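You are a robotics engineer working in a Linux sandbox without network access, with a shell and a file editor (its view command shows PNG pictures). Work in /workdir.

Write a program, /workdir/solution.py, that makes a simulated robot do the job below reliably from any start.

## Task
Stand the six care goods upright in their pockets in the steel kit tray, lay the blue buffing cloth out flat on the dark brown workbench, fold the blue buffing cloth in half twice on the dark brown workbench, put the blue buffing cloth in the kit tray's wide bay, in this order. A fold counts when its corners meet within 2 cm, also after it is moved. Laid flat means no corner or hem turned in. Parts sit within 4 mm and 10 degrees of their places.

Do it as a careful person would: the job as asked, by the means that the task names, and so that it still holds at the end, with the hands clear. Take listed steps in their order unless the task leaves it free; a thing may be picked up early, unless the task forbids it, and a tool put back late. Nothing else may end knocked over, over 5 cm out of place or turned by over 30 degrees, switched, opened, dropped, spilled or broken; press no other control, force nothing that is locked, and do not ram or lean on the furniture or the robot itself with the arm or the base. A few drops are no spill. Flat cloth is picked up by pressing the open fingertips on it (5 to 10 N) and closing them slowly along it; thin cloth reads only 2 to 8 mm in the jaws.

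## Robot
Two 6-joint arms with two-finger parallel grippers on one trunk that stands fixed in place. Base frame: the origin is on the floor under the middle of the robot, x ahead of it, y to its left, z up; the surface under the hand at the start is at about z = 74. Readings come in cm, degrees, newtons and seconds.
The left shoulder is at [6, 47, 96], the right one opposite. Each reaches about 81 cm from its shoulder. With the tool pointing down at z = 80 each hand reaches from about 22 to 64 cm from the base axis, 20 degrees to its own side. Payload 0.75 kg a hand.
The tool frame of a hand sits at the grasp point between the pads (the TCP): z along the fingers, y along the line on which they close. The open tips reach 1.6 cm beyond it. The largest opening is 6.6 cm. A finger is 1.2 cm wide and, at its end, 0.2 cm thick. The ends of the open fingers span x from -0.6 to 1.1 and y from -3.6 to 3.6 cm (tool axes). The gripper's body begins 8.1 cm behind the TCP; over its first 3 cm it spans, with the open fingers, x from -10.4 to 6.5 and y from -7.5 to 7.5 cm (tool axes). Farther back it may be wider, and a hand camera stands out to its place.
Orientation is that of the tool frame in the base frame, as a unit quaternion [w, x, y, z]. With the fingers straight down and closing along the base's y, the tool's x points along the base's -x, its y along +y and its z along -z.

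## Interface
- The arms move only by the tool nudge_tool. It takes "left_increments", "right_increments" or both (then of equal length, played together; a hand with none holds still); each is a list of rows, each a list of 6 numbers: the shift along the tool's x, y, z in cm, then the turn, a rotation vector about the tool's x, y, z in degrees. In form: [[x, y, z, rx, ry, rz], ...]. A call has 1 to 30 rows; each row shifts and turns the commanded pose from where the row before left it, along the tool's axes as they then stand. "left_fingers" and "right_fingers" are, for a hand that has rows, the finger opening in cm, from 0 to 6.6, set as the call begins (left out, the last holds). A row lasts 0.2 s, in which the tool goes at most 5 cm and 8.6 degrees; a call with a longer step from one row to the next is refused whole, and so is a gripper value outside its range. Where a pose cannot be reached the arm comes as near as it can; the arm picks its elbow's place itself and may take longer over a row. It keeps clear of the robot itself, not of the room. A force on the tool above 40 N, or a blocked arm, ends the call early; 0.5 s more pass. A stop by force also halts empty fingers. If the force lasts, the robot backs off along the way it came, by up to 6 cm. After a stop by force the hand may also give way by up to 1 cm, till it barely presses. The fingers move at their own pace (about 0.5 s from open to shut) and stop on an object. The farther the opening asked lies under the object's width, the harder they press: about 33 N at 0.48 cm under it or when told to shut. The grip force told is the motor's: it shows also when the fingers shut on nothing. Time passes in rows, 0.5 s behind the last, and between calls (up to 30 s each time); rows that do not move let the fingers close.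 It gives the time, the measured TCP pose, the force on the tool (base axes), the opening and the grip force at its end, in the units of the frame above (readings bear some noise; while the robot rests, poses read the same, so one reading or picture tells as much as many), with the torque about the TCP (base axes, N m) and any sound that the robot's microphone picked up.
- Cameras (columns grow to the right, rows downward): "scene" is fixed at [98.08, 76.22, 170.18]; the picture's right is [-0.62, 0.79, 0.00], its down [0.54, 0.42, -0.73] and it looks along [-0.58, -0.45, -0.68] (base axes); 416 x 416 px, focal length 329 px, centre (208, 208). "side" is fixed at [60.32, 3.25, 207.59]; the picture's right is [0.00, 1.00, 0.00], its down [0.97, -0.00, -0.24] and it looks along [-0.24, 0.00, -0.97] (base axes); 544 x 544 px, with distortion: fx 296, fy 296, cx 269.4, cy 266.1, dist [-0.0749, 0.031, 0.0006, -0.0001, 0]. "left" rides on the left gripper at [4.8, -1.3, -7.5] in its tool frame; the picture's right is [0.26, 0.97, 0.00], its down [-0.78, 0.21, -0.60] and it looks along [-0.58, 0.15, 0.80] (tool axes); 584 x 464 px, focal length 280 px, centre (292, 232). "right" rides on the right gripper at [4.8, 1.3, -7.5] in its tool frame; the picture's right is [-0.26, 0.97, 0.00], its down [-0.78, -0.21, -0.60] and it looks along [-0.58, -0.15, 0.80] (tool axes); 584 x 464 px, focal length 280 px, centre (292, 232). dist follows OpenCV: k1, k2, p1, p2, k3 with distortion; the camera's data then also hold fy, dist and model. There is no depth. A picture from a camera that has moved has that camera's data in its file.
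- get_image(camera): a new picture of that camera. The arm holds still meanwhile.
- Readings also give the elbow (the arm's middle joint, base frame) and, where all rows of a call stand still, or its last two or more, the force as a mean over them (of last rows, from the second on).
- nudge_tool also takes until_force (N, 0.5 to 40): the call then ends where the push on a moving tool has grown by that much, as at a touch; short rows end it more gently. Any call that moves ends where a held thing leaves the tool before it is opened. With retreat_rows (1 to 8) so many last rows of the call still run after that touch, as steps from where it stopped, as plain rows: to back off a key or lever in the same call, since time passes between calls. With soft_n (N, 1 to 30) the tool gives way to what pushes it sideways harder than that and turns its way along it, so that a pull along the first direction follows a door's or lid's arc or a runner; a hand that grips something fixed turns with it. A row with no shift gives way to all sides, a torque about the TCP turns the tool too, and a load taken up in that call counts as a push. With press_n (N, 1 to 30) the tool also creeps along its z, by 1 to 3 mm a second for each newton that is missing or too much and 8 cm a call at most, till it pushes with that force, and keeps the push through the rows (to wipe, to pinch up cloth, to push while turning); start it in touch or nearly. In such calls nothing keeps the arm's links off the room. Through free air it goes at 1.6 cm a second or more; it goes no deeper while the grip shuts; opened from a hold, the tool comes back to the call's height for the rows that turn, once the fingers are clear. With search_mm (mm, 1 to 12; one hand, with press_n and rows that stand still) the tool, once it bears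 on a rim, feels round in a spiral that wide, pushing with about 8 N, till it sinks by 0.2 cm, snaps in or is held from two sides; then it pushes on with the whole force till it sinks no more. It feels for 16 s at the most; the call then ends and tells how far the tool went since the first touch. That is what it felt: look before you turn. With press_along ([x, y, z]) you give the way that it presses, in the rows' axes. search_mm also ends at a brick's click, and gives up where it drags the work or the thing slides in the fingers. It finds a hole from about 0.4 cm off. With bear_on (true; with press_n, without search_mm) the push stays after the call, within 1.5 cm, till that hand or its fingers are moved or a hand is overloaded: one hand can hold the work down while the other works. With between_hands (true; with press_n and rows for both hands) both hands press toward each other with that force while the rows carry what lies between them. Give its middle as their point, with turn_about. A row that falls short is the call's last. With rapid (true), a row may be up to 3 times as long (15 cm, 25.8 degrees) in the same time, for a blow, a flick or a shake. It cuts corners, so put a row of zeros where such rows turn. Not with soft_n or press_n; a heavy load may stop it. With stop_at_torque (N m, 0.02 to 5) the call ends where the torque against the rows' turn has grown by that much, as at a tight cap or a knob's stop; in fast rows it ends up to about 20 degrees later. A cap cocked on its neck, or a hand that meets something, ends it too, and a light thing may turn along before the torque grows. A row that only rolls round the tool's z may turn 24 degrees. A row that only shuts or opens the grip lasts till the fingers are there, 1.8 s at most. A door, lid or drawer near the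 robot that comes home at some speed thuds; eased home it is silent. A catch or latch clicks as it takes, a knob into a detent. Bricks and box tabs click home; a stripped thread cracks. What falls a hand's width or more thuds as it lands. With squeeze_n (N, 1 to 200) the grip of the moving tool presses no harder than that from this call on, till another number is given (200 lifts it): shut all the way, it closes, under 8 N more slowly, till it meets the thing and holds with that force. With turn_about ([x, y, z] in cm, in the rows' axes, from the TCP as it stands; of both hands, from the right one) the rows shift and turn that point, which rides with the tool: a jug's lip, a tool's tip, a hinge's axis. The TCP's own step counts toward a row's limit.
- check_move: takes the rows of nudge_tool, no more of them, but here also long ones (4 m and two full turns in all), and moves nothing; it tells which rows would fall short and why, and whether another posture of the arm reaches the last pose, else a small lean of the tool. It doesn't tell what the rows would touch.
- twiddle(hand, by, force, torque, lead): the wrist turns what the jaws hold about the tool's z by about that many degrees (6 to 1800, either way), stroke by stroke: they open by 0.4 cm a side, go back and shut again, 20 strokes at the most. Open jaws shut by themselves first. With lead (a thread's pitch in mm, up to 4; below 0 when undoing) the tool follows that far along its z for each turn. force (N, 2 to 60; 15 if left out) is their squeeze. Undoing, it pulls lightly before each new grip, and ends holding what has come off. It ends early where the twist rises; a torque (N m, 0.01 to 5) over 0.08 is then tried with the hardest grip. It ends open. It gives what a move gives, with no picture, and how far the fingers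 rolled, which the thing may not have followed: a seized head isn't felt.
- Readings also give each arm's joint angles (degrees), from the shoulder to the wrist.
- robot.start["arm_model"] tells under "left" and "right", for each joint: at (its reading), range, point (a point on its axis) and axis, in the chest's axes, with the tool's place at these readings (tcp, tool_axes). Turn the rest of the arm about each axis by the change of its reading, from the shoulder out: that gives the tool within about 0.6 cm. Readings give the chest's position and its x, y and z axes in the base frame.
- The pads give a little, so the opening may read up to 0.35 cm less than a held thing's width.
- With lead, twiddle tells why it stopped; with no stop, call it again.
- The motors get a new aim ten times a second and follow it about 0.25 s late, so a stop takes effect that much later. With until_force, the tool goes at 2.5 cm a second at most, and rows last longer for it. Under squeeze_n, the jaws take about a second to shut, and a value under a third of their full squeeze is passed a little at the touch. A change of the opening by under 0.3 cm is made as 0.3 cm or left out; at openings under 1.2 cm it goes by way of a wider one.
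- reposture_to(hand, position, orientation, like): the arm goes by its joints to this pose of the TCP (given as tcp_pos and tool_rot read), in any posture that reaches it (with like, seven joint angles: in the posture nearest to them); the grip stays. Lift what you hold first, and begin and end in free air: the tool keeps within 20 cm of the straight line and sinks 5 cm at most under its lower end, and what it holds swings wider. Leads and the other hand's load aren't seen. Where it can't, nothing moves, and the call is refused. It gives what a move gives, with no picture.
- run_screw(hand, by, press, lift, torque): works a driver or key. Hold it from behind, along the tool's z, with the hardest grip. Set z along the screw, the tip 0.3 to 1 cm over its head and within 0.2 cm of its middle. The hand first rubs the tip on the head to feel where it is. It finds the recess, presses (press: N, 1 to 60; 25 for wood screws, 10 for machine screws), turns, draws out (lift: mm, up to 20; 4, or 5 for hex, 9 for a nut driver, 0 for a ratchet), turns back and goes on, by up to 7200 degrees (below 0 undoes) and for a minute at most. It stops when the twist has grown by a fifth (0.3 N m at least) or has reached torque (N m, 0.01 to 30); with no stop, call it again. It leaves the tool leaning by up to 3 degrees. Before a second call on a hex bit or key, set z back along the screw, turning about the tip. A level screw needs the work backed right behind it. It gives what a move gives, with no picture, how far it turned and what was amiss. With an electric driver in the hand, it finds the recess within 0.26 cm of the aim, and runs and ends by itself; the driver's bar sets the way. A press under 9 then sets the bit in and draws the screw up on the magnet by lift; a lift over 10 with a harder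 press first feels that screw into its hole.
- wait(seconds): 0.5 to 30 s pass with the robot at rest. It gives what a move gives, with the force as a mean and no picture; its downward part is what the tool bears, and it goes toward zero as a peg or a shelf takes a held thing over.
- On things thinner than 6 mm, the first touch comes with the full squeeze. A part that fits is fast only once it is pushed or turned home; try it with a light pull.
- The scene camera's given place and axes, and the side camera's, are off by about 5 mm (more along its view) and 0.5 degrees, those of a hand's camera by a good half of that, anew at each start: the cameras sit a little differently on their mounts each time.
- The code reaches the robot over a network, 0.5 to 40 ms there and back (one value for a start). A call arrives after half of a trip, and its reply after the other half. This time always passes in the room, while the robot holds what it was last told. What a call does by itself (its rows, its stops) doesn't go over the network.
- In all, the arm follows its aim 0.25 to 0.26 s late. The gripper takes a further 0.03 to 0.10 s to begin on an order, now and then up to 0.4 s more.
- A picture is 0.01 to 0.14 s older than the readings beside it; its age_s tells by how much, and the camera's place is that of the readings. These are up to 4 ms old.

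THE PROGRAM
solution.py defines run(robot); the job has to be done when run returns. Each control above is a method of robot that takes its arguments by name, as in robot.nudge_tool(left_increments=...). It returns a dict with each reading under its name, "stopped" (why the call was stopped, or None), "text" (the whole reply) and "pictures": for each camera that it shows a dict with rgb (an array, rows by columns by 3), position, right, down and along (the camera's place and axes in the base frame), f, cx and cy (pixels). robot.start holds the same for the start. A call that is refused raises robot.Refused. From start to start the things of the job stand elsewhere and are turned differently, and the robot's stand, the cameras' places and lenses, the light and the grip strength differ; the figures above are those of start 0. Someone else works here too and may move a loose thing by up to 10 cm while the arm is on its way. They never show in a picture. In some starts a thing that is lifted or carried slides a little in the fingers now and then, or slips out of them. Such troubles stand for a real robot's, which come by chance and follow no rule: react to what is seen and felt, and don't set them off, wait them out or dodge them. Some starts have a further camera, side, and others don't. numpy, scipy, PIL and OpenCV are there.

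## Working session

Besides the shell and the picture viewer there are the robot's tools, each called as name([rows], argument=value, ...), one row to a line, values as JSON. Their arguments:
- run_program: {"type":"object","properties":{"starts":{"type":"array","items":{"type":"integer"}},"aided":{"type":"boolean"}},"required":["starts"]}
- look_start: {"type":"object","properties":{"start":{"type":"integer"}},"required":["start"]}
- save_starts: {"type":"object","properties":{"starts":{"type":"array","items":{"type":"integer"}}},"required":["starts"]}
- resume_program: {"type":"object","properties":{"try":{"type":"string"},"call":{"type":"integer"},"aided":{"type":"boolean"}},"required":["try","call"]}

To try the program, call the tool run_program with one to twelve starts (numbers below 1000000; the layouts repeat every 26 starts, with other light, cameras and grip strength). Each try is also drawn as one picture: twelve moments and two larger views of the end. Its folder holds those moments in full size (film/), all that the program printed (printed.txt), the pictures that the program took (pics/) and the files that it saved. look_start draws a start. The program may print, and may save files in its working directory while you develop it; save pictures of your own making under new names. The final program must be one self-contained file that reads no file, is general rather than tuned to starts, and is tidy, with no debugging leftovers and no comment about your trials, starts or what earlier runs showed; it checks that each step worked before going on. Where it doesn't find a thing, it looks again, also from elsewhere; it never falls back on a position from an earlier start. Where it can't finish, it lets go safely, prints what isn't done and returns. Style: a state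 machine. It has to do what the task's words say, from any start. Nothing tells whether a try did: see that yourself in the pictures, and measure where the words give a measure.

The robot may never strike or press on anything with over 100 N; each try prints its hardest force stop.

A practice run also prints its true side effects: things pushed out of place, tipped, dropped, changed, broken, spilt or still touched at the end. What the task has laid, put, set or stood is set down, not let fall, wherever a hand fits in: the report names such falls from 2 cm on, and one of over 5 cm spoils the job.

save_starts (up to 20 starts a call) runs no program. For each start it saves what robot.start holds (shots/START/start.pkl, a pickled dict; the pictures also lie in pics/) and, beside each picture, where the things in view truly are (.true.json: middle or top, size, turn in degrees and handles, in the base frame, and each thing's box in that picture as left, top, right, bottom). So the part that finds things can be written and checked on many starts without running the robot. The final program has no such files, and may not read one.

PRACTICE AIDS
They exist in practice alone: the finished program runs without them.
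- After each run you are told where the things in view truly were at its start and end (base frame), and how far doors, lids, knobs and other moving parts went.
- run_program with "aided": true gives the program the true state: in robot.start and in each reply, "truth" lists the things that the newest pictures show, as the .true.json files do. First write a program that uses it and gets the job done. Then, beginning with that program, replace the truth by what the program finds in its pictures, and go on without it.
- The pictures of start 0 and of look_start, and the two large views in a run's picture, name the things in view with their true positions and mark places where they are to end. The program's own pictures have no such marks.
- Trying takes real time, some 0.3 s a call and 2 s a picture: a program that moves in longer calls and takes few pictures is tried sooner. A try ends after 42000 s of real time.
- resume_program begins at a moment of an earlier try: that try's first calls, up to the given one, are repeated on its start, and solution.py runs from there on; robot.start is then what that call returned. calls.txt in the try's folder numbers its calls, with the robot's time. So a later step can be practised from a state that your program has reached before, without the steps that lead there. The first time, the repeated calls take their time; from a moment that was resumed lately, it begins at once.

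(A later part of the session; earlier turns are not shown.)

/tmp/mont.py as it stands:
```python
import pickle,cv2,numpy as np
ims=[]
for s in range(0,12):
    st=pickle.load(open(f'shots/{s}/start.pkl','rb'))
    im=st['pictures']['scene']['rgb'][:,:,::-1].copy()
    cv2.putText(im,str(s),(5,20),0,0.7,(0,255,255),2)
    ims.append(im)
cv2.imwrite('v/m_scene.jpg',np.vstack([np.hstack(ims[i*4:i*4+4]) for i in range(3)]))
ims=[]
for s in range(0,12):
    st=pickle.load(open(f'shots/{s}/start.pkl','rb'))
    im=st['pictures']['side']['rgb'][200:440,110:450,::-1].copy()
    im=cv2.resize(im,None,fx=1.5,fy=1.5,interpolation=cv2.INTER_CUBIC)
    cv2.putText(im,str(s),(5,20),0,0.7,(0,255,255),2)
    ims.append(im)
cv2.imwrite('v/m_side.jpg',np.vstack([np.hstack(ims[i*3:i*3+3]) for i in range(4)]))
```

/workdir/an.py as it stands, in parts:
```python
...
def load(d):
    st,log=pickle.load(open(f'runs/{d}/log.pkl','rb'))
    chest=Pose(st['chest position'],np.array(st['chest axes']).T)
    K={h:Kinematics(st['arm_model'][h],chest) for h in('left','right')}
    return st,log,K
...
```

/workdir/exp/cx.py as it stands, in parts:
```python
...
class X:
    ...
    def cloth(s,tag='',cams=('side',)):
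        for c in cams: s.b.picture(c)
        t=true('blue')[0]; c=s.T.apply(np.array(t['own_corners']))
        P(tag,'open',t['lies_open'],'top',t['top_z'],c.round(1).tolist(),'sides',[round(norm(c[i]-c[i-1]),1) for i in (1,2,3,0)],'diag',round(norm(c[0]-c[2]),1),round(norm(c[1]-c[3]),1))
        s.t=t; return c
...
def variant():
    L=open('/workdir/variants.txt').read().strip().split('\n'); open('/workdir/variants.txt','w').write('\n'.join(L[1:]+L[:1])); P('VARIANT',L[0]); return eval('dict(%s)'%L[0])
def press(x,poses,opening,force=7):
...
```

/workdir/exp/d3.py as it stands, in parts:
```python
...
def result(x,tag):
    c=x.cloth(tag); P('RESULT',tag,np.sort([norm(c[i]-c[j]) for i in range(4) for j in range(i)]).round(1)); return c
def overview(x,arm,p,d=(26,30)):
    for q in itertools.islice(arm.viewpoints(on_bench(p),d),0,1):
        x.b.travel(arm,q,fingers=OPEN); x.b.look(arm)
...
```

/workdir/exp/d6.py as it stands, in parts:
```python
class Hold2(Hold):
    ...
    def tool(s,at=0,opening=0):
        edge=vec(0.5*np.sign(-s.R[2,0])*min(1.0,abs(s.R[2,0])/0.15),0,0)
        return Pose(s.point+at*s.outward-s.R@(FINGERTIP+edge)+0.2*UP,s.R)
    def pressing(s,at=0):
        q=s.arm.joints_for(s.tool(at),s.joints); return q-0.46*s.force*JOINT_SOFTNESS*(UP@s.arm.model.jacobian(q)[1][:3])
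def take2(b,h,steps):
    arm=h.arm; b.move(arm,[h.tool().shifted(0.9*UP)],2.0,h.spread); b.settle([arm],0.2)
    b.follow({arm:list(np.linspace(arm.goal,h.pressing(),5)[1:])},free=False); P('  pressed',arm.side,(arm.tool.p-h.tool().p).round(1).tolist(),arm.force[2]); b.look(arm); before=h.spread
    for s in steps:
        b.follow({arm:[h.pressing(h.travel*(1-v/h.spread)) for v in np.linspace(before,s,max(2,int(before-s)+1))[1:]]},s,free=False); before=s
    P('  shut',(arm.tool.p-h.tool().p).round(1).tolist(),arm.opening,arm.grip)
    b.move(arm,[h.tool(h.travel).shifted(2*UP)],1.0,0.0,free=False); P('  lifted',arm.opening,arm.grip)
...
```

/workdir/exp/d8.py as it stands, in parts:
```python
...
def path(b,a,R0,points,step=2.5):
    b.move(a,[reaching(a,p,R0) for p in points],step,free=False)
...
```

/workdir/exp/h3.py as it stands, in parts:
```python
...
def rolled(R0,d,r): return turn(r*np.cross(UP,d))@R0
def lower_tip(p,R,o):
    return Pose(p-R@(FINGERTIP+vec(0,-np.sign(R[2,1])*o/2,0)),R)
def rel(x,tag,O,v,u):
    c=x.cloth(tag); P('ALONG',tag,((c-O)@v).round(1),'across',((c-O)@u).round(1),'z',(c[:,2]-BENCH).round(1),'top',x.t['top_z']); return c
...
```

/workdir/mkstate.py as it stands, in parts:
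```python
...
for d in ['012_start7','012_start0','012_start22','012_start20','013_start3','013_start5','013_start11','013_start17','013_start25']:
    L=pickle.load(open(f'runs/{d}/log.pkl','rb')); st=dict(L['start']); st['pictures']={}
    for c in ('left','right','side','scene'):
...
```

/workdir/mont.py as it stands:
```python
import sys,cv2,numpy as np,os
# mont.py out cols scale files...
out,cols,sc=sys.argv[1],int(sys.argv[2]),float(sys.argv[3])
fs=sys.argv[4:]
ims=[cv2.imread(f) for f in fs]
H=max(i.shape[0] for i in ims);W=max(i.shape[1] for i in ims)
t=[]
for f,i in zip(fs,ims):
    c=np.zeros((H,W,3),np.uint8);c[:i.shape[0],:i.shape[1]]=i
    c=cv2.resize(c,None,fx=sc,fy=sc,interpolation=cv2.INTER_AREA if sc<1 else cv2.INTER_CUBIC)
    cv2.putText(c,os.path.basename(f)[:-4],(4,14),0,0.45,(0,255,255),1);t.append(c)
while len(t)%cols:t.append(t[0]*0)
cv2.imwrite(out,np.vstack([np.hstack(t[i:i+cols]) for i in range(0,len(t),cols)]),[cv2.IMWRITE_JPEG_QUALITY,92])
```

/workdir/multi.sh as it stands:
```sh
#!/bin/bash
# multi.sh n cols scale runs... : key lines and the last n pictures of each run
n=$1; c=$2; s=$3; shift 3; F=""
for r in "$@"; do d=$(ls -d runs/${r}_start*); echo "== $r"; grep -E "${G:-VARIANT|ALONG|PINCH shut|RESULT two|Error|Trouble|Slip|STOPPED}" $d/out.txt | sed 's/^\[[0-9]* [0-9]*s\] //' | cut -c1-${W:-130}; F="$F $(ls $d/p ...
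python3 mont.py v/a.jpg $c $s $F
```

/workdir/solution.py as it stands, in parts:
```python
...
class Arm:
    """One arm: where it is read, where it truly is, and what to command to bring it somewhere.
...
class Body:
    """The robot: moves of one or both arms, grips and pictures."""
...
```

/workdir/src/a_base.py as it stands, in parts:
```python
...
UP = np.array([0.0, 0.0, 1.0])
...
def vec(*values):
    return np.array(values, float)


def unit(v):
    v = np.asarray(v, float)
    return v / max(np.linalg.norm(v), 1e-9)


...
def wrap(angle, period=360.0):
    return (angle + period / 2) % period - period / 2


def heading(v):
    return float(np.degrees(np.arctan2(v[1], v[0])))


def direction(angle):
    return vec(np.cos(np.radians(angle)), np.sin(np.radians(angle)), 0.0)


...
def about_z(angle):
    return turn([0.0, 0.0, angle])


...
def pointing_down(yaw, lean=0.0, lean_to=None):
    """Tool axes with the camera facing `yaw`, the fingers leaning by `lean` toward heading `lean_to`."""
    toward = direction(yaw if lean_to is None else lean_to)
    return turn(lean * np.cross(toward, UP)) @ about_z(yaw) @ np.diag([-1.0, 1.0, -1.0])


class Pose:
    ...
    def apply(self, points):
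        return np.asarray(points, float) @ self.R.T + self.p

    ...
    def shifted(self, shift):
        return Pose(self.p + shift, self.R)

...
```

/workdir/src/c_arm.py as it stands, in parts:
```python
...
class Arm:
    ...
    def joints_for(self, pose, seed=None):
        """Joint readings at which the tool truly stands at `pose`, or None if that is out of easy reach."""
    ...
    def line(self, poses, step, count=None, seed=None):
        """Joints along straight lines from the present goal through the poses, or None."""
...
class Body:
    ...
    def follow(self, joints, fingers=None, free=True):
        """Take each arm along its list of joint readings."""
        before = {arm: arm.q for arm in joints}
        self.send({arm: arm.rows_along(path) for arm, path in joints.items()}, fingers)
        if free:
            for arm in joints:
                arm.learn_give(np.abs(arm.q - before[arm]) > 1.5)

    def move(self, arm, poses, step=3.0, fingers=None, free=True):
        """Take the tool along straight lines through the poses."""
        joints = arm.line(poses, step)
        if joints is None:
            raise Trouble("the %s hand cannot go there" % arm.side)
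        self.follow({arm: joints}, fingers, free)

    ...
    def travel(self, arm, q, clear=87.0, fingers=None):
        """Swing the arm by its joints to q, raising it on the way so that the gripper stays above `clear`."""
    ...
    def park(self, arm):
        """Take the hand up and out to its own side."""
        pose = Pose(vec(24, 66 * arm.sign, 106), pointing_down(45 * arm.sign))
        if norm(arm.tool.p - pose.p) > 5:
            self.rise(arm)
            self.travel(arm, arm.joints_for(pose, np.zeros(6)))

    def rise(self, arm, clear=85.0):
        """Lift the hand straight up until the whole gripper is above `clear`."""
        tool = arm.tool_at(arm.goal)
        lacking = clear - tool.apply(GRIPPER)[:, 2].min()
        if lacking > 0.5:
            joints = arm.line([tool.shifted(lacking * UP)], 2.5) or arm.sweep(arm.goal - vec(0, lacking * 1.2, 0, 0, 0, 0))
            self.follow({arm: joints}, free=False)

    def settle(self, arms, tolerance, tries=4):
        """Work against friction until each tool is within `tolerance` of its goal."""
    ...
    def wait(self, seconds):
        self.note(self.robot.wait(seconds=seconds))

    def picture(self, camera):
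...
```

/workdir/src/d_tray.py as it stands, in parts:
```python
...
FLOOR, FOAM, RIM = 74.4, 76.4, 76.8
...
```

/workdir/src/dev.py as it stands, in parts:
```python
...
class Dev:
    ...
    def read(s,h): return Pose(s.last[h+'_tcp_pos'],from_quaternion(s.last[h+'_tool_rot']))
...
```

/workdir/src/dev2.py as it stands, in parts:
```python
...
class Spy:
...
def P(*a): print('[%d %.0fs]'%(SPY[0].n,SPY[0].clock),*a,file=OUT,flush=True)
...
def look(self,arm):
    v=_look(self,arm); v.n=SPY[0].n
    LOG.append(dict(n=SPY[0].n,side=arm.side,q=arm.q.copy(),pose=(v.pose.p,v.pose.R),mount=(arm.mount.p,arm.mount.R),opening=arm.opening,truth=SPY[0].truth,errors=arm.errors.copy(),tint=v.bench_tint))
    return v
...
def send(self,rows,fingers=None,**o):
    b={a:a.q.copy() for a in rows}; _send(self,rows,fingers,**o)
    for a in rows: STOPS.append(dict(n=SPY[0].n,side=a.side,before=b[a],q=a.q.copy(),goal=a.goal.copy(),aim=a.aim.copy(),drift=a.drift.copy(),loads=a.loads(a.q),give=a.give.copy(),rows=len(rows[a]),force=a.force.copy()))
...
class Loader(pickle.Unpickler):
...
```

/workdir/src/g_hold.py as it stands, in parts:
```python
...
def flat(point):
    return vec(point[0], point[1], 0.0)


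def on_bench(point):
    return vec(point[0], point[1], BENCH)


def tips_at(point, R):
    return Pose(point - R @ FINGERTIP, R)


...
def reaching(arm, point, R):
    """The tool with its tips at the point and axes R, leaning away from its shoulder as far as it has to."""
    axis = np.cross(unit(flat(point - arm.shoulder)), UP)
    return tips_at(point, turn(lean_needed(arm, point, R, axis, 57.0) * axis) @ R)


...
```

resume_program(try="089_start1", call=347, aided=true)

```text
start 1: the program ran to its end; ended at 499 s after 32 calls; force stops 0; side effects: none; picture: runs/108_start1/film.png
truly, at the start (base frame, cm): steel kit tray middle [37.1, 32.0, 75.4], turned -91.0 degrees; polish bottle middle [59.5, 35.2, 78.4], turned -171.0 degrees; wax jar middle [62.9, 8.6, 76.0], turned -174.0 degrees; buffing bar middle [72.6, 32.4, 77.1], turned -46.0 degrees; buffing bar middle [60.2, 19.6, 77.1], turned 83.0 degrees; scouring block middle [75.7, 38.5, 76.3], turned 22.0 degrees; hand brush middle [60.2, 27.6, 76.5], turned -128.0 degrees; blue buffing cloth middle [47.2, -7.3, 76.7], its own corners [[48.4, -13.6, 74.2], [57.3, -13.3, 74.1], [50.3, -12.5, 79.3], [38.9, 1.7, 74.1]], 17% lying open; dark brown workbench top [60.0, -30.5, 74.0], turned -90.0 degrees; kit tray's wide bay top [37.0, 28.5, 74.4], turned -91.0 degrees
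truly, at the end (base frame, cm): steel kit tray middle [37.2, 31.9, 75.4], turned -92.0 degrees; polish bottle middle [28.0, 41.8, 78.8], turned -169.0 degrees; wax jar middle [33.4, 41.6, 76.4], turned -125.0 degrees; buffing bar middle [38.8, 43.3, 77.5], turned -92.0 degrees; buffing bar middle [38.7, 39.5, 77.5], turned 89.0 degrees; scouring block middle [42.9, 41.4, 76.7], turned 88.0 degrees; hand brush middle [47.3, 41.2, 76.9], turned -92.0 degrees; blue buffing cloth middle [42.3, -24.2, 74.4], its own corners [[36.7, -14.6, 74.7], [35.5, -14.2, 75.1], [35.4, -14.9, 74.2], [36.0, -14.9, 74.1]], 26% lying open; dark brown workbench top [60.0, -30.5, 74.0], turned -90.0 degrees; kit tray's wide bay top [37.1, 28.4, 74.4], turned -92.0 degrees; washer middle [70.8, -34.7, 76.0], turned -90.0 degrees; sleeve nut middle [72.8, -32.5, 76.3], turned 36.0 degrees; washer middle [73.0, -36.3, 76.8], turned -90.0 degrees; sleeve nut middle [74.6, -31.7, 76.4], turned -83.0 degrees; wide washer middle [72.2, -39.5, 76.6], turned -88.0 degrees; washer middle [71.2, -42.3, 76.0], turned -90.0 degrees
```

```bash
cd /workdir && G='VARIANT|ALONG (shut|mid|down|free)|RESULT two|Error|Trouble:|Slip|STOPPED' ./multi.sh 2 4 0.5 105 106 107 108
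```

```text
== 105
VARIANT inset=7.0,end=-30,lead=-25
ALONG shut 0.25 [-0.3 -0.3 38.9 39. ] across [5.6 7.  7.6 7. ] z [1.5 0.4 0.8 0.1] top 76.6
ALONG mid [-24.8 -25.2  -0.4  -0.2] across [1.8 2.  7.3 6.7] z [14.6 13.2  0.8  0.1] top 92.2
ALONG down [-1.  -0.2 -0.3 -0.1] across [5.  6.5 7.4 6.7] z [2.5 2.9 0.2 0.1] top 78.3
ALONG free [-0.1  0.6 -0.3 -0.1] across [5.7 6.9 7.4 6.8] z [0.8 1.4 0.1 0.1] top 76.4
RESULT two [0.6 1.3 1.5 1.5 1.6 1.8]
== 106
VARIANT inset=7.0,end=-30,lead=-45
ALONG shut 0.27 [-0.2 -0.4 38.9 39. ] across [5.6 7.  7.6 7. ] z [1.5 0.5 0.8 0.1] top 76.6
ALONG mid [-24.6 -24.6  -0.3  -0.3] across [2.  2.4 7.3 6.7] z [13.7 12.2  0.8  0.1] top 91.6
ALONG down [-1.  -0.5 -0.3 -0.2] across [5.1 6.6 7.3 6.7] z [2.5 3.2 0.2 0.1] top 79.0
ALONG free [-0.3  0.5 -0.3 -0.2] across [5.6 6.7 7.3 6.7] z [1.  1.7 0.1 0.1] top 77.6
RESULT two [0.6 1.4 1.5 1.7 1.9 1.9]
== 107
VARIANT inset=7.0,end=-35,lead=-35,low=1.3
ALONG shut 0.27 [-0.3 -0.3 38.9 39. ] across [5.6 7.1 7.6 7. ] z [1.9 1.  0.8 0.1] top 76.5
ALONG mid [-25.  -25.2  -0.3  -0.3] across [1.9 2.  7.3 6.7] z [14.4 12.9  0.8  0.1] top 91.8
ALONG down [-0.8 -0.1 -0.3 -0.3] across [5.  6.4 7.3 6.7] z [2.6 2.5 0.2 0.1] top 77.3
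ALONG free [-0.1  0.3 -0.3 -0.3] across [5.9 6.9 7.3 6.7] z [0.9 1.4 0.1 0.1] top 75.9
RESULT two [0.6 1.1 1.2 1.4 1.5 1.6]
== 108
VARIANT inset=6.5,end=-30,lead=-35
ALONG shut 0.25 [-0.4 -0.5 38.8 38.9] across [5.9 7.  7.1 6.5] z [1.8 1.1 0.8 0.1] top 76.6
ALONG mid [-25.2 -26.   -0.3  -0.3] across [4.1 4.2 6.8 6.2] z [15.9 14.7  0.8  0.1] top 91.9
ALONG down [-0.4 -0.1 -0.2 -0.2] across [4.9 6.2 6.8 6.3] z [2.3 2.7 0.1 0.1] top 79.2
ALONG free [ 0.1  0.5 -0.2 -0.2] across [5.6 6.8 6.9 6.3] z [0.7 1.1 0.2 0.1] top 76.1
RESULT two [0.6 1.  1.1 1.3 1.3 1.4]
```

View /workdir/v/a.jpg

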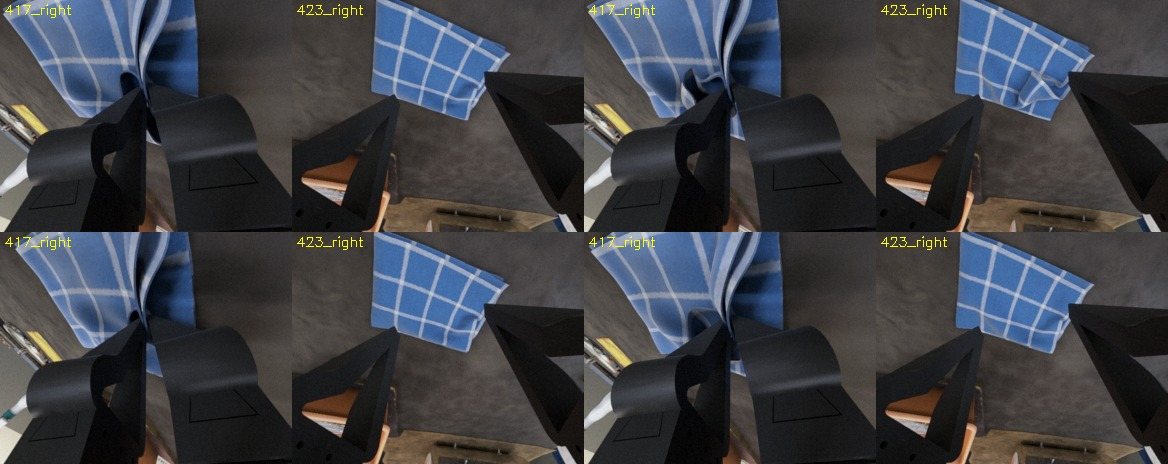

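```bash
cd /workdir; ls runs/107_start1; tail -3 runs/107_start1/calls.txt | cut -c1-150; head -3 runs/107_start1/calls.txt | cut -c1-150
cat > exp/t1.py <<'E'
BASE=__import__('glob').glob('/workdir/runs/107_start1/ck_*.pkl')[0]; CALL=379
def experiment(job):
    x=X(job); L,R=x.L,x.R; b=x.b; k=variant(); w=job.world; b.park(R)
    c=x.cloth('quarter')+vec(0,0.3,0); m=x.T.apply(x.t['centre']); C=on_bench(c.mean(0)); d=unit(flat(m-C)); P('diag',heading(d))
    d=direction(-54)
    h=Hold2(L,C+k.get('D',1.8)*d,heading(d),None,0,6.6,5); P('lean',h.lean)
    b.travel(L,L.joints_for(h.tool().shifted(5*UP),h.joints),79,6.6); take2(b,h,(0.0,)); b.look(L); result(x,'gripped')
    T=w.tray; ex,ey=T.R[:,0],T.R[:,1]; bay=T.apply(vec(3.5,0,0)); bay[2]=FLOOR
    d2=unit(19.35*ey-14.65*ex); E=bay-(12.15-k.get('D',1.8))*d2; R2=pointing_down(heading(d2)); P('lay',heading(d2),E)
    H=k.get('H',22.5); run=k.get('run',24); roll=k.get('roll',0)
    pose=lambda p,yaw,lean=0:reaching(L,p,pointing_down(yaw,lean))
    b.move(L,[pose(C+10*UP-2*d,heading(d)),pose(C+26*UP-3*d,heading(d))],2.5,free=False)
    S=E+run*d2
    b.move(L,[pose(C+(S-C)*f+30*UP,heading(d)+f*wrap(heading(d2)-heading(d))) for f in (0.25,0.5,0.75,1)],2.5,free=False); b.wait(1.0); b.picture('scene'); b.look(L); result(x,'hang')
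    way=[pose(S+(H+2)*UP,heading(d2))]+[pose(S-f*run*d2+(1.5+(H-1.5)*(1-f**k.get('p',1.3)))*UP,heading(d2),roll*f) for f in (0.1,0.25,0.5,0.75,0.9,1)]
    b.move(L,way[:4],2.0,free=False); b.picture('scene'); b.look(L); b.move(L,way[4:],2.0,free=False); result(x,'down'); b.look(L)
    b.send({L:[[0.0]*6]},3.0,squeeze_n=200); b.move(L,[way[-1].shifted(3*UP-0.5*d2),way[-1].shifted(12*UP)],1.5,free=False); result(x,'two'); overview(x,L,bay,(26,30,34))
E
echo "D=1.8" > variants.txt; ./mk.sh src/[a-h]_*.py src/dev2.py exp/cx.py exp/d3.py exp/d6.py exp/d8.py exp/h3.py exp/t1.py
```

```text
calls.txt
ck_379.pkl
film
film.png
log.pkl
out.txt
pics
printed.txt
solution.py
377 498.1 s get_image
378 499.6 s nudge_tool
379 499.6 s get_image
1 0.8 s reposture_to
2 1.5 s reposture_to
3 5.2 s nudge_tool
```

resume_program(try="107_start1", call=379, aided=true)

```text
start 1: the program ran to its end; ended at 544 s after 30 calls; force stops 0; side effects: none; picture: runs/109_start1/film.png
truly, at the start (base frame, cm): steel kit tray middle [37.1, 32.0, 75.4], turned -91.0 degrees; polish bottle middle [59.5, 35.2, 78.4], turned -171.0 degrees; wax jar middle [62.9, 8.6, 76.0], turned -174.0 degrees; buffing bar middle [72.6, 32.4, 77.1], turned -46.0 degrees; buffing bar middle [60.2, 19.6, 77.1], turned 83.0 degrees; scouring block middle [75.7, 38.5, 76.3], turned 22.0 degrees; hand brush middle [60.2, 27.6, 76.5], turned -128.0 degrees; blue buffing cloth middle [47.2, -7.3, 76.7], its own corners [[48.4, -13.6, 74.2], [57.3, -13.3, 74.1], [50.3, -12.5, 79.3], [38.9, 1.7, 74.1]], 17% lying open; dark brown workbench top [60.0, -30.5, 74.0], turned -90.0 degrees; kit tray's wide bay top [37.0, 28.5, 74.4], turned -91.0 degrees
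truly, at the end (base frame, cm): steel kit tray middle [37.2, 31.9, 75.4], turned -92.0 degrees; polish bottle middle [28.0, 41.8, 78.8], turned -169.0 degrees; wax jar middle [33.4, 41.6, 76.4], turned -125.0 degrees; buffing bar middle [38.8, 43.3, 77.5], turned -92.0 degrees; buffing bar middle [38.7, 39.5, 77.5], turned 89.0 degrees; scouring block middle [42.9, 41.4, 76.7], turned 88.0 degrees; hand brush middle [47.3, 41.1, 76.9], turned -92.0 degrees; blue buffing cloth middle [35.4, 27.4, 75.3], its own corners [[28.0, 21.1, 77.3], [26.1, 20.4, 75.7], [26.1, 21.1, 74.5], [26.1, 21.9, 74.6]], 23% lying open; dark brown workbench top [60.0, -30.5, 74.0], turned -90.0 degrees; kit tray's wide bay top [37.1, 28.4, 74.4], turned -92.0 degrees
```

```bash
cd /workdir; r=$(ls runs | tail -1); echo $r; cut -c1-170 runs/$r/out.txt | sed 's/ sides.*//'; python3 mont.py v/a.jpg 4 0.6 $(ls $runs runs/$r/pics/*.png | grep -v side | sort -V | tail -8)
```

```text
109_start1
[379 500s] REVIVED /workdir/runs/107_start1/ck_379.pkl 0.08 quarter
[380 500s] gauge [-0.36 -0.27  0.  ]
[380 500s] VARIANT D=1.8
[382 503s] quarter open 0.26 top 75.9 [[35.7, -15.0, 74.9], [34.7, -14.6, 75.4], [34.3, -15.3, 74.1], [34.9, -15.2, 74.1]]
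[382 503s] diag -56.10542728829678
[382 503s] lean 36.0
[387 515s]   pressed left [0.2, 0.1, -0.2] 2.0
[389 522s]   shut [0.3, 0.1, -0.2] 0.66 6.6
[390 523s]   lifted 0.62 4.5
[392 523s] gripped open 0.23 top 80.1 [[36.2, -15.6, 80.1], [35.2, -14.7, 78.0], [35.4, -14.6, 76.2], [35.9, -15.1, 76.0]]
[392 523s] RESULT gripped [0.7 1.8 2.2 2.5 4.1 4.1]
[392 523s] lay 34.939001378386585 [28.22 22.21 74.4 ]
[398 532s] hang open 0.09 top 107.0 [[50.2, 36.9, 107.0], [47.5, 35.6, 107.0], [46.7, 35.2, 105.7], [46.9, 35.5, 105.2]]
[398 532s] RESULT hang [0.6 1.6 1.9 3.  4.  4.1]
[403 538s] down open 0.21 top 78.6 [[30.5, 22.5, 78.5], [27.7, 21.5, 78.3], [26.9, 21.2, 77.0], [27.1, 21.6, 76.4]]
[403 538s] RESULT down [0.7 1.6 2.  3.  4.1 4.1]
[407 542s] two open 0.23 top 78.6 [[27.6, 20.8, 77.3], [25.7, 20.1, 75.7], [25.7, 20.8, 74.5], [25.7, 21.6, 74.6]]
[407 542s] RESULT two [0.8 1.4 1.9 2.6 3.4 3.4]
[409 544s] real 192.42984294891357
```

View /workdir/v/a.jpg

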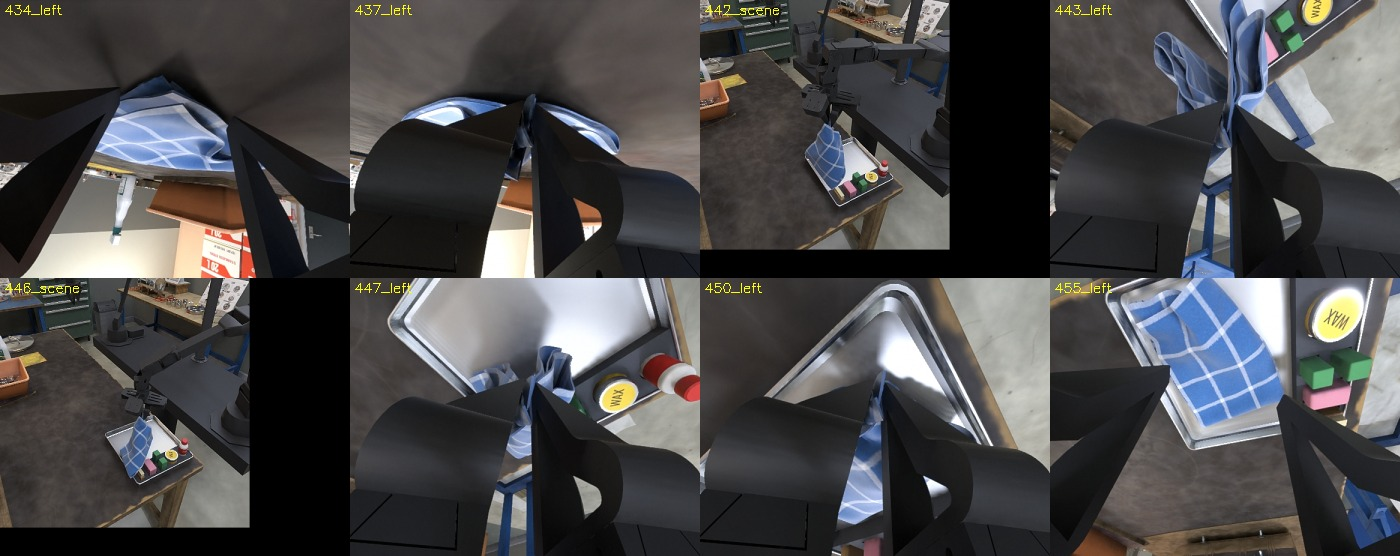

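```bash
cd /workdir
cat > exp/t2.py <<'E'
BASE='/workdir/runs/107_start1/ck_379.pkl'; CALL=379
def face4(x,a,hem,v,u,k):
    b=x.b; still={a:[[0.0]*6]}; d=-v
    h=Hold2(a,hem+k.get('inside',1.8)*v,heading(v),None,0,6.6,k.get('F',6)); P('lean',h.lean)
    b.rise(a,80); b.travel(a,a.joints_for(h.tool().shifted(4*UP),h.joints),78,6.6)
    b.move(a,[h.tool().shifted(1.8*UP)],2.5); b.settle([a],0.2)
    for i,o1 in enumerate(k.get('os',(3.3,))):
        if i: b.send(still,6.6)
        b.follow({a:list(np.linspace(a.goal,h.pressing(),5)[1:])},free=False); b.send(still,o1,squeeze_n=200); rel(x,'stroke F%.0f'%a.force[2],hem,v,u)
        b.move(a,[h.tool().shifted(1.5*UP)],1.0,o1+0.5,free=False)
    b.move(a,[tips_at(hem-3*v+3*UP,pointing_down(heading(v),40))],2.0,6.6,free=False); b.look(a); rel(x,'arch',hem,v,u)
    R0=pointing_down(heading(v)+k.get('face',90)); R1=rolled(R0,d,k.get('roll',50)); o=k.get('o',4.5); deep=k.get('deep',2.2); up=k.get('up',0.9); side=k.get('slide',0)*u
    b.move(a,[tips_at(hem-4*v+6*UP,rolled(R0,d,40)),lower_tip(hem-2.5*v+1.5*UP,R1,o),lower_tip(hem-2*v+0.5*UP,R1,o)],2.5,o); b.settle([a],0.2); z0=k.get('z0',-0.1)
    b.move(a,[lower_tip(hem-1.3*v+z0*UP,R1,o),lower_tip(hem+0.8*v+z0*UP,R1,o),lower_tip(hem+deep*v+(0.2 if side.any() else up)*UP,R1,o),lower_tip(hem+deep*v+up*UP+side,R1,o)],0.6,free=False); b.look(a); rel(x,'in',hem,v,u)
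    b.follow({a:a.line([lower_tip(hem+deep*v+(up+0.3)*UP+side,R1,0)],1,3)},0.0,free=False); rel(x,'shut %.2f'%a.opening,hem,v,u)
    return R0
def experiment(job):
    x=X(job); L,R=x.L,x.R; b=x.b; k=variant(); w=job.world; b.park(R)
    c=x.cloth('quarter')+vec(0,0.3,0); C=on_bench(c.mean(0)); v=direction(-91); u=direction(179); inset=k.get('inset',5); hem=C-inset*u
    R0=face4(x,L,hem,v,u,k); inset-=k.get('slide',0)
    T=w.tray; sg=k.get('sg',1); v2=sg*T.R[:,1]; bay=T.apply(vec(3.5,0,0)); bay[2]=FLOOR; spin=wrap(heading(v2)-heading(v)); u2=about_z(spin)@u
    E=bay-(9.7-2.2-k.get('short',1.0))*v2+(7.3-inset)*u2; d2=unit(v2-k.get('skew',0.2)*u2)
    H=k.get('H',18.0); run=k.get('run',17); end=k.get('end',20)
    pose=lambda p,f,r:reaching(L,p,about_z(f*spin)@rolled(R0,-v,r))
    b.move(L,[pose(hem+5*UP,0,50),pose(hem+14*UP-2*v,0,45),pose(hem+24*UP-2*v,0,35)],2.5,free=False)
    S=E+run*d2
    b.move(L,[pose(hem+(S-hem)*f+26*UP,f,35*(1-f)) for f in (0.25,0.5,0.75,1)],2.5,free=False); b.wait(1.0); b.picture('scene'); result(x,'hang')
    way=[pose(S+(H+2)*UP,1,0)]+[pose(S-f*run*d2+(1.5+(H-1.5)*(1-f**k.get('p',1.3)))*UP,1,end*f) for f in (0.1,0.25,0.5,0.75,0.9,1)]
    b.move(L,way[:4],2.0,free=False); b.move(L,way[4:],2.0,free=False); rel(x,'down',E,v2,u2); b.look(L)
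    b.follow({L:L.line([way[-1].shifted(0.5*UP)],1,2)},2.0,free=False); b.move(L,[pose(E-1.5*v2+3.5*UP,1,end),pose(E-2*v2+12*UP,1,0)],1.5,free=False); rel(x,'free',E,v2,u2); result(x,'two'); overview(x,L,bay,(26,30,34))
E
cat > variants.txt <<'E'
inset=5
inset=6,slide=3,skew=0.4
E
./mk.sh src/[a-h]_*.py src/dev2.py exp/cx.py exp/d3.py exp/d6.py exp/d8.py exp/h3.py exp/t2.py
```

```text
(no output)
```

resume_program(try="107_start1", call=379, aided=true)

```text
start 1: the program ran to its end; ended at 511 s after 5 calls; force stops 0; side effects: none; picture: runs/110_start1/film.png
truly, at the start (base frame, cm): steel kit tray middle [37.1, 32.0, 75.4], turned -91.0 degrees; polish bottle middle [59.5, 35.2, 78.4], turned -171.0 degrees; wax jar middle [62.9, 8.6, 76.0], turned -174.0 degrees; buffing bar middle [72.6, 32.4, 77.1], turned -46.0 degrees; buffing bar middle [60.2, 19.6, 77.1], turned 83.0 degrees; scouring block middle [75.7, 38.5, 76.3], turned 22.0 degrees; hand brush middle [60.2, 27.6, 76.5], turned -128.0 degrees; blue buffing cloth middle [47.2, -7.3, 76.7], its own corners [[48.4, -13.6, 74.2], [57.3, -13.3, 74.1], [50.3, -12.5, 79.3], [38.9, 1.7, 74.1]], 17% lying open; dark brown workbench top [60.0, -30.5, 74.0], turned -90.0 degrees; kit tray's wide bay top [37.0, 28.5, 74.4], turned -91.0 degrees
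truly, at the end (base frame, cm): steel kit tray middle [37.2, 31.9, 75.4], turned -92.0 degrees; polish bottle middle [28.0, 41.8, 78.8], turned -169.0 degrees; wax jar middle [33.4, 41.6, 76.4], turned -125.0 degrees; buffing bar middle [38.8, 43.3, 77.5], turned -92.0 degrees; buffing bar middle [38.7, 39.5, 77.5], turned 89.0 degrees; scouring block middle [42.9, 41.4, 76.7], turned 88.0 degrees; hand brush middle [47.3, 41.2, 76.9], turned -92.0 degrees; blue buffing cloth middle [41.8, -24.1, 74.4], its own corners [[36.1, -14.7, 74.9], [35.1, -14.3, 75.4], [34.7, -15.0, 74.1], [35.3, -14.9, 74.1]], 26% lying open; dark brown workbench top [60.0, -30.5, 74.0], turned -90.0 degrees; kit tray's wide bay top [37.1, 28.4, 74.4], turned -92.0 degrees; washer middle [70.8, -34.7, 76.0], turned -90.0 degrees; sleeve nut middle [72.8, -32.5, 76.3], turned 36.0 degrees; sleeve nut middle [74.6, -31.7, 76.4], turned -83.0 degrees; washer middle [73.0, -36.3, 76.8], turned -90.0 degrees; sleeve nut middle [76.8, -30.6, 76.3], turned -16.0 degrees; wide washer middle [75.7, -33.0, 76.0], turned 131.0 degrees
EXC
```

resume_program(try="107_start1", call=379, aided=true)

```text
start 1: the program ran to its end; ended at 511 s after 5 calls; force stops 0; side effects: none; picture: runs/111_start1/film.png
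truly, at the start (base frame, cm): steel kit tray middle [37.1, 32.0, 75.4], turned -91.0 degrees; polish bottle middle [59.5, 35.2, 78.4], turned -171.0 degrees; wax jar middle [62.9, 8.6, 76.0], turned -174.0 degrees; buffing bar middle [72.6, 32.4, 77.1], turned -46.0 degrees; buffing bar middle [60.2, 19.6, 77.1], turned 83.0 degrees; scouring block middle [75.7, 38.5, 76.3], turned 22.0 degrees; hand brush middle [60.2, 27.6, 76.5], turned -128.0 degrees; blue buffing cloth middle [47.2, -7.3, 76.7], its own corners [[48.4, -13.6, 74.2], [57.3, -13.3, 74.1], [50.3, -12.5, 79.3], [38.9, 1.7, 74.1]], 17% lying open; dark brown workbench top [60.0, -30.5, 74.0], turned -90.0 degrees; kit tray's wide bay top [37.0, 28.5, 74.4], turned -91.0 degrees
truly, at the end (base frame, cm): steel kit tray middle [37.2, 31.9, 75.4], turned -92.0 degrees; polish bottle middle [28.0, 41.8, 78.8], turned -169.0 degrees; wax jar middle [33.4, 41.6, 76.4], turned -125.0 degrees; buffing bar middle [38.8, 43.3, 77.5], turned -92.0 degrees; buffing bar middle [38.7, 39.5, 77.5], turned 89.0 degrees; scouring block middle [42.9, 41.4, 76.7], turned 88.0 degrees; hand brush middle [47.3, 41.2, 76.9], turned -92.0 degrees; blue buffing cloth middle [41.8, -24.1, 74.4], its own corners [[36.1, -14.7, 74.9], [35.1, -14.3, 75.4], [34.7, -15.0, 74.1], [35.3, -14.9, 74.1]], 26% lying open; dark brown workbench top [60.0, -30.5, 74.0], turned -90.0 degrees; kit tray's wide bay top [37.1, 28.4, 74.4], turned -92.0 degrees; washer middle [70.8, -34.7, 76.0], turned -90.0 degrees; sleeve nut middle [72.8, -32.5, 76.3], turned 36.0 degrees; sleeve nut middle [74.6, -31.7, 76.4], turned -83.0 degrees; washer middle [73.0, -36.3, 76.8], turned -90.0 degrees; sleeve nut middle [76.8, -30.6, 76.3],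 turned -16.0 degrees; wide washer middle [75.7, -33.0, 76.0], turned 131.0 degrees
EXC
```

```bash
cd /workdir && G='VARIANT|ALONG|RESULT|Error|Trouble:|Slip|STOPPED' ./multi.sh 5 5 0.5 110 111
```

```text
== 110
VARIANT inset=5
<run_path>.Trouble: the left hand cannot go there
== 111
VARIANT inset=6,slide=3,skew=0.4
<run_path>.Trouble: the left hand cannot go there
```

View /workdir/v/a.jpg

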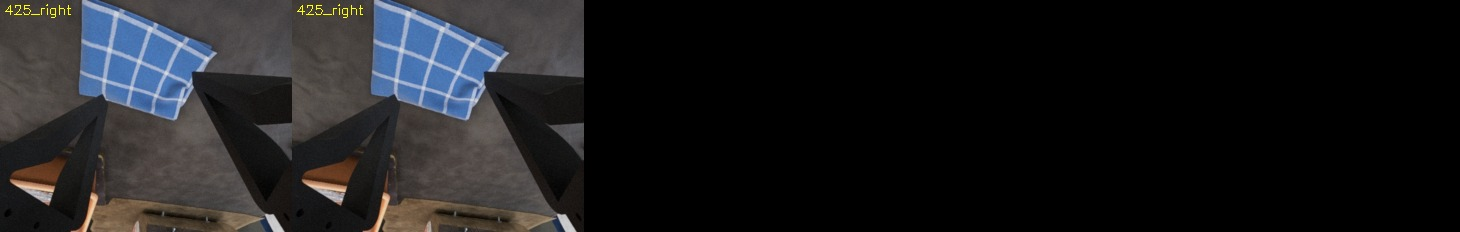

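```bash
cd /workdir && grep -B8 'Trouble:' runs/110_start1/out.txt | grep -E 'line|lean' | cut -c1-150; grep lean runs/110_start1/out.txt; cat > dry.py <<'E'
# dry run of an experiment build: exact arms, frozen truth
import sys,os,pickle,types,traceback,shutil
os.makedirs('/tmp/dry',exist_ok=True); src=open('/workdir/solution.py').read(); os.chdir('/tmp/dry')
saved=open('/workdir/variants.txt').read()
exec(compile(src,'/workdir/solution.py','exec'))
log=pickle.load(open(os.path.dirname(BASE)+'/log.pkl','rb'))['log']
truth={}
for l in log:
    for t in l['truth'] or []: truth[t['name']]=t
class Fake: start={}; Refused=KeyError
spy=Spy(Fake()); spy.truth=list(truth.values())
def send(self,rows,fingers=None,**o):
    for a in rows:
        a.q=a.goal.copy()
        if fingers is not None: a.opening=max(fingers,0.3)
Body.send=send; Body.picture=lambda s,c:None; Body.look=lambda s,a:None; Body.wait=lambda s,t:None; Arm.learn_give=lambda s,m:None; keep=lambda *a:None
for _ in saved.strip().split('\n'):
    with open(BASE,'rb') as fh: pickle.load(fh); job=Loader(fh).load()
    try: experiment(job); print('ok')
    except Exception as e: print([(f.lineno,f.line[:110]) for f in traceback.extract_tb(e.__traceback__)[1:-1]],repr(e))
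open('/workdir/variants.txt','w').write(saved)
E
python3 - <<'E'
s=open('/workdir/exp/t2.py').read()
s=s.replace("b=x.b; still={a:[[0.0]*6]}; d=-v\n","b=x.b; d=-v; taker=a; a=x.R; still={a:[[0.0]*6]}\n")
s=s.replace("pointing_down(heading(v),40))],2.0,6.6,free=False); b.look(a); rel(x,'arch',hem,v,u)","pointing_down(heading(v),0))],2.0,6.6,free=False); b.look(a); b.park(a); rel(x,'arch',hem,v,u); a=taker")
s=s.replace("b.move(a,[tips_at(hem-4*v+6*UP,rolled(R0,d,40)),lower_tip(","b.travel(a,a.joints_for(lower_tip(hem-4*v+6*UP,R1,o),np.zeros(6)),78,o); b.move(a,[lower_tip(")
s=s.replace("w=job.world; b.park(R)","w=job.world")
open('/workdir/exp/t2.py','w').write(s)
E
./mk.sh src/[a-h]_*.py src/dev2.py exp/cx.py exp/d3.py exp/d6.py exp/d8.py exp/h3.py exp/t2.py; python3 dry.py
```

```text
  File "solution.py", line 2606, in experiment
  File "solution.py", line 2592, in face4
  File "solution.py", line 635, in move
[382 504s] lean 71.0
[(2606, "R0=face4(x,L,hem,v,u,k); inset-=k.get('slide',0)"), (2600, 'b.move(a,[lower_tip(hem-1.3*v+z0*UP,R1,o),lower_tip(hem+0.8*v+z0*UP,R1,o),lower_tip(hem+deep*v+(0.2 if side.an')] Trouble('the left hand cannot go there')
[(2606, "R0=face4(x,L,hem,v,u,k); inset-=k.get('slide',0)"), (2600, 'b.move(a,[lower_tip(hem-1.3*v+z0*UP,R1,o),lower_tip(hem+0.8*v+z0*UP,R1,o),lower_tip(hem+deep*v+(0.2 if side.an')] Trouble('the left hand cannot go there')
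```

```bash
cd /workdir && python3 - <<'E'
s=open('/workdir/exp/t2.py').read()
s=s.replace("R0=pointing_down(heading(v)+k.get('face',90));","d=about_z(k.get('yaw',22))@d; R0=pointing_down(heading(-d)+k.get('face',90));")
s=s.replace("about_z(f*spin)@rolled(R0,-v,r)","about_z(f*spin)@rolled(R0,-about_z(k.get('yaw',22))@v,r)")
open('/workdir/exp/t2.py','w').write(s)
E
./mk.sh src/[a-h]_*.py src/dev2.py exp/cx.py exp/d3.py exp/d6.py exp/d8.py exp/h3.py exp/t2.py; python3 dry.py
```

```text
[(2615, "b.move(L,way[:4],2.0,free=False); b.move(L,way[4:],2.0,free=False); rel(x,'down',E,v2,u2); b.look(L)")] Trouble('the left hand cannot go there')
[(2606, "R0=face4(x,L,hem,v,u,k); inset-=k.get('slide',0)"), (2600, 'b.move(a,[lower_tip(hem-1.3*v+z0*UP,R1,o),lower_tip(hem+0.8*v+z0*UP,R1,o),lower_tip(hem+deep*v+(0.2 if side.an')] Trouble('the left hand cannot go there')
```

```bash
cd /workdir && cat > variants.txt <<'E'
inset=5,end=0
inset=5,slide=2,skew=0.4,end=0
inset=5,end=20,sg=-1
E
python3 dry.py
```

```text
ok
ok
ok
```

resume_program(try="107_start1", call=379, aided=true)

```text
start 1: the program ran to its end; ended at 550 s after 36 calls; force stops 0; side effects: none; picture: runs/112_start1/film.png
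truly, at the start (base frame, cm): steel kit tray middle [37.1, 32.0, 75.4], turned -91.0 degrees; polish bottle middle [59.5, 35.2, 78.4], turned -171.0 degrees; wax jar middle [62.9, 8.6, 76.0], turned -174.0 degrees; buffing bar middle [72.6, 32.4, 77.1], turned -46.0 degrees; buffing bar middle [60.2, 19.6, 77.1], turned 83.0 degrees; scouring block middle [75.7, 38.5, 76.3], turned 22.0 degrees; hand brush middle [60.2, 27.6, 76.5], turned -128.0 degrees; blue buffing cloth middle [47.2, -7.3, 76.7], its own corners [[48.4, -13.6, 74.2], [57.3, -13.3, 74.1], [50.3, -12.5, 79.3], [38.9, 1.7, 74.1]], 17% lying open; dark brown workbench top [60.0, -30.5, 74.0], turned -90.0 degrees; kit tray's wide bay top [37.0, 28.5, 74.4], turned -91.0 degrees
truly, at the end (base frame, cm): steel kit tray middle [37.2, 31.9, 75.4], turned -92.0 degrees; polish bottle middle [28.0, 41.8, 78.8], turned -169.0 degrees; wax jar middle [33.4, 41.6, 76.4], turned -125.0 degrees; buffing bar middle [38.8, 43.3, 77.5], turned -92.0 degrees; buffing bar middle [38.7, 39.5, 77.5], turned 89.0 degrees; scouring block middle [42.9, 41.3, 76.7], turned 88.0 degrees; hand brush middle [47.3, 41.2, 76.9], turned -92.0 degrees; blue buffing cloth middle [36.2, 27.1, 75.0], its own corners [[27.6, 20.9, 75.8], [27.2, 20.0, 75.7], [26.5, 21.5, 74.5], [27.9, 21.5, 74.5]], 26% lying open; dark brown workbench top [60.0, -30.5, 74.0], turned -90.0 degrees; kit tray's wide bay top [37.1, 28.4, 74.4], turned -92.0 degrees
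```

resume_program(try="107_start1", call=379, aided=true)

```text
start 1: the program ran to its end; ended at 551 s after 36 calls; force stops 0; side effects: none; picture: runs/113_start1/film.png
truly, at the start (base frame, cm): steel kit tray middle [37.1, 32.0, 75.4], turned -91.0 degrees; polish bottle middle [59.5, 35.2, 78.4], turned -171.0 degrees; wax jar middle [62.9, 8.6, 76.0], turned -174.0 degrees; buffing bar middle [72.6, 32.4, 77.1], turned -46.0 degrees; buffing bar middle [60.2, 19.6, 77.1], turned 83.0 degrees; scouring block middle [75.7, 38.5, 76.3], turned 22.0 degrees; hand brush middle [60.2, 27.6, 76.5], turned -128.0 degrees; blue buffing cloth middle [47.2, -7.3, 76.7], its own corners [[48.4, -13.6, 74.2], [57.3, -13.3, 74.1], [50.3, -12.5, 79.3], [38.9, 1.7, 74.1]], 17% lying open; dark brown workbench top [60.0, -30.5, 74.0], turned -90.0 degrees; kit tray's wide bay top [37.0, 28.5, 74.4], turned -91.0 degrees
truly, at the end (base frame, cm): steel kit tray middle [37.2, 31.9, 75.4], turned -92.0 degrees; polish bottle middle [28.0, 41.8, 78.8], turned -169.0 degrees; wax jar middle [33.4, 41.6, 76.4], turned -125.0 degrees; buffing bar middle [38.8, 43.3, 77.5], turned -92.0 degrees; buffing bar middle [38.7, 39.5, 77.5], turned 89.0 degrees; scouring block middle [42.9, 41.4, 76.7], turned 88.0 degrees; hand brush middle [47.3, 41.2, 76.9], turned -92.0 degrees; blue buffing cloth middle [36.3, 27.0, 74.8], its own corners [[28.1, 19.8, 76.4], [28.3, 19.1, 77.0], [28.0, 19.2, 76.3], [27.9, 19.6, 74.5]], 26% lying open; dark brown workbench top [60.0, -30.5, 74.0], turned -90.0 degrees; kit tray's wide bay top [37.1, 28.4, 74.4], turned -92.0 degrees
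```

resume_program(try="107_start1", call=379, aided=true)

```text
start 1: the program ran to its end; ended at 548 s after 36 calls; force stops 0; side effects: none; picture: runs/114_start1/film.png
truly, at the start (base frame, cm): steel kit tray middle [37.1, 32.0, 75.4], turned -91.0 degrees; polish bottle middle [59.5, 35.2, 78.4], turned -171.0 degrees; wax jar middle [62.9, 8.6, 76.0], turned -174.0 degrees; buffing bar middle [72.6, 32.4, 77.1], turned -46.0 degrees; buffing bar middle [60.2, 19.6, 77.1], turned 83.0 degrees; scouring block middle [75.7, 38.5, 76.3], turned 22.0 degrees; hand brush middle [60.2, 27.6, 76.5], turned -128.0 degrees; blue buffing cloth middle [47.2, -7.3, 76.7], its own corners [[48.4, -13.6, 74.2], [57.3, -13.3, 74.1], [50.3, -12.5, 79.3], [38.9, 1.7, 74.1]], 17% lying open; dark brown workbench top [60.0, -30.5, 74.0], turned -90.0 degrees; kit tray's wide bay top [37.0, 28.5, 74.4], turned -91.0 degrees
truly, at the end (base frame, cm): steel kit tray middle [37.2, 31.9, 75.4], turned -92.0 degrees; polish bottle middle [28.0, 41.8, 78.8], turned -169.0 degrees; wax jar middle [33.4, 41.6, 76.4], turned -125.0 degrees; buffing bar middle [38.8, 43.3, 77.5], turned -92.0 degrees; buffing bar middle [38.7, 39.5, 77.5], turned 89.0 degrees; scouring block middle [42.9, 41.4, 76.7], turned 88.0 degrees; hand brush middle [47.3, 41.2, 76.9], turned -92.0 degrees; blue buffing cloth middle [37.3, 29.4, 75.2], its own corners [[46.5, 36.0, 74.8], [47.0, 36.5, 74.5], [46.7, 31.0, 75.2], [46.2, 30.3, 74.5]], 25% lying open; dark brown workbench top [60.0, -30.5, 74.0], turned -90.0 degrees; kit tray's wide bay top [37.1, 28.4, 74.4], turned -92.0 degrees
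```

```bash
cd /workdir && G='VARIANT|ALONG|RESULT|Error|Trouble:|Slip|STOPPED' ./multi.sh 5 5 0.5 112 113 114
```

```text
== 112
VARIANT inset=5,end=0
ALONG stroke F13 [ 0.  -0.5  0.3  0.2] across [2.2 3.4 3.6 3. ] z [0.3 0.4 0.2 0.1] top 76.7
ALONG arch [-0.  -0.3  0.5  0.6] across [4.  5.1 5.8 5.4] z [0.8 1.  0.2 0.1] top 76.3
ALONG in [0.3 0.1 0.6 0.6] across [4.3 5.5 5.8 5.2] z [1.6 1.6 0.6 0.4] top 77.4
ALONG shut 0.38 [0.7 0.6 0.8 0.7] across [5.3 6.4 6.1 4.2] z [3.  2.6 0.9 0.1] top 77.3
RESULT hang [1.4 3.1 3.1 4.1 5.7 6. ]
ALONG down [ 0.2  0.7 -3.  -1.8] across [3.7 5.3 4.4 4.4] z [6.1 5.9 3.4 1.7] top 80.1
ALONG free [-2.7 -3.  -3.8 -2.4] across [5.6 6.5 5.  4.9] z [1.8 1.7 0.5 0.5] top 77.3
RESULT two [1.  1.4 1.5 1.8 2.  2. ]
== 113
VARIANT inset=5,slide=2,skew=0.4,end=0
ALONG stroke F10 [ 0.  -0.6  0.3  0.2] across [2.3 3.5 3.7 3.1] z [0.4 0.4 0.2 0.1] top 76.8
ALONG arch [-0.  -0.4  0.4  0.3] across [3.8 5.  5.6 4.9] z [0.8 1.1 0.2 0.1] top 76.2
ALONG in [1.  1.1 1.6 1.5] across [5.7 7.  7.  6.3] z [1.4 1.4 0.3 0.1] top 76.3
ALONG shut 0.39 [1.  1.1 1.2 1.1] across [6.3 7.4 7.3 6.2] z [3.  2.8 0.7 0.2] top 77.2
RESULT hang [1.1 1.5 2.3 2.5 3.4 3.6]
ALONG down [ 1.   1.6 -1.3 -2. ] across [3.4 4.5 4.9 4.1] z [5.3 5.2 3.6 1.7] top 79.3
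ALONG free [-2.1 -1.9 -2.2 -2.3] across [4.6 5.3 5.2 4.8] z [2.4 3.  2.3 0.5] top 77.1
RESULT two [0.6 0.8 0.9 1.8 1.9 2.6]
== 114
VARIANT inset=5,end=20,sg=-1
ALONG stroke F11 [ 0.1 -0.4  0.3  0.2] across [2.3 3.7 4.  3.3] z [0.4 0.5 0.3 0.1] top 76.7
ALONG arch [-0.  -0.3  0.4  0.3] across [4.2 5.4 5.8 5.1] z [0.8 1.2 0.2 0.1] top 76.1
ALONG in [ 0.4 -0.   0.6  0.6] across [4.3 5.4 5.6 4.7] z [1.2 1.2 0.2 0.1] top 77.3
ALONG shut 0.36 [0.7 0.7 0.6 0.4] across [5.4 6.3 6.1 4.5] z [3.  3.  0.4 0.1] top 77.2
RESULT hang [1.2 2.3 2.5 4.5 6.4 6.6]
ALONG down [-0.4 -0.9 -2.7 -2.5] across [ 4.6  6.  -0.5 -0.3] z [5.7 4.9 2.  0.5] top 79.7
ALONG free [-2.6 -3.1 -3.  -2.6] across [ 5.7  6.2  0.7 -0.1] z [0.8 0.5 1.2 0.5] top 76.8
RESULT two [0.8 1.1 5.  5.6 5.7 6.3]
```

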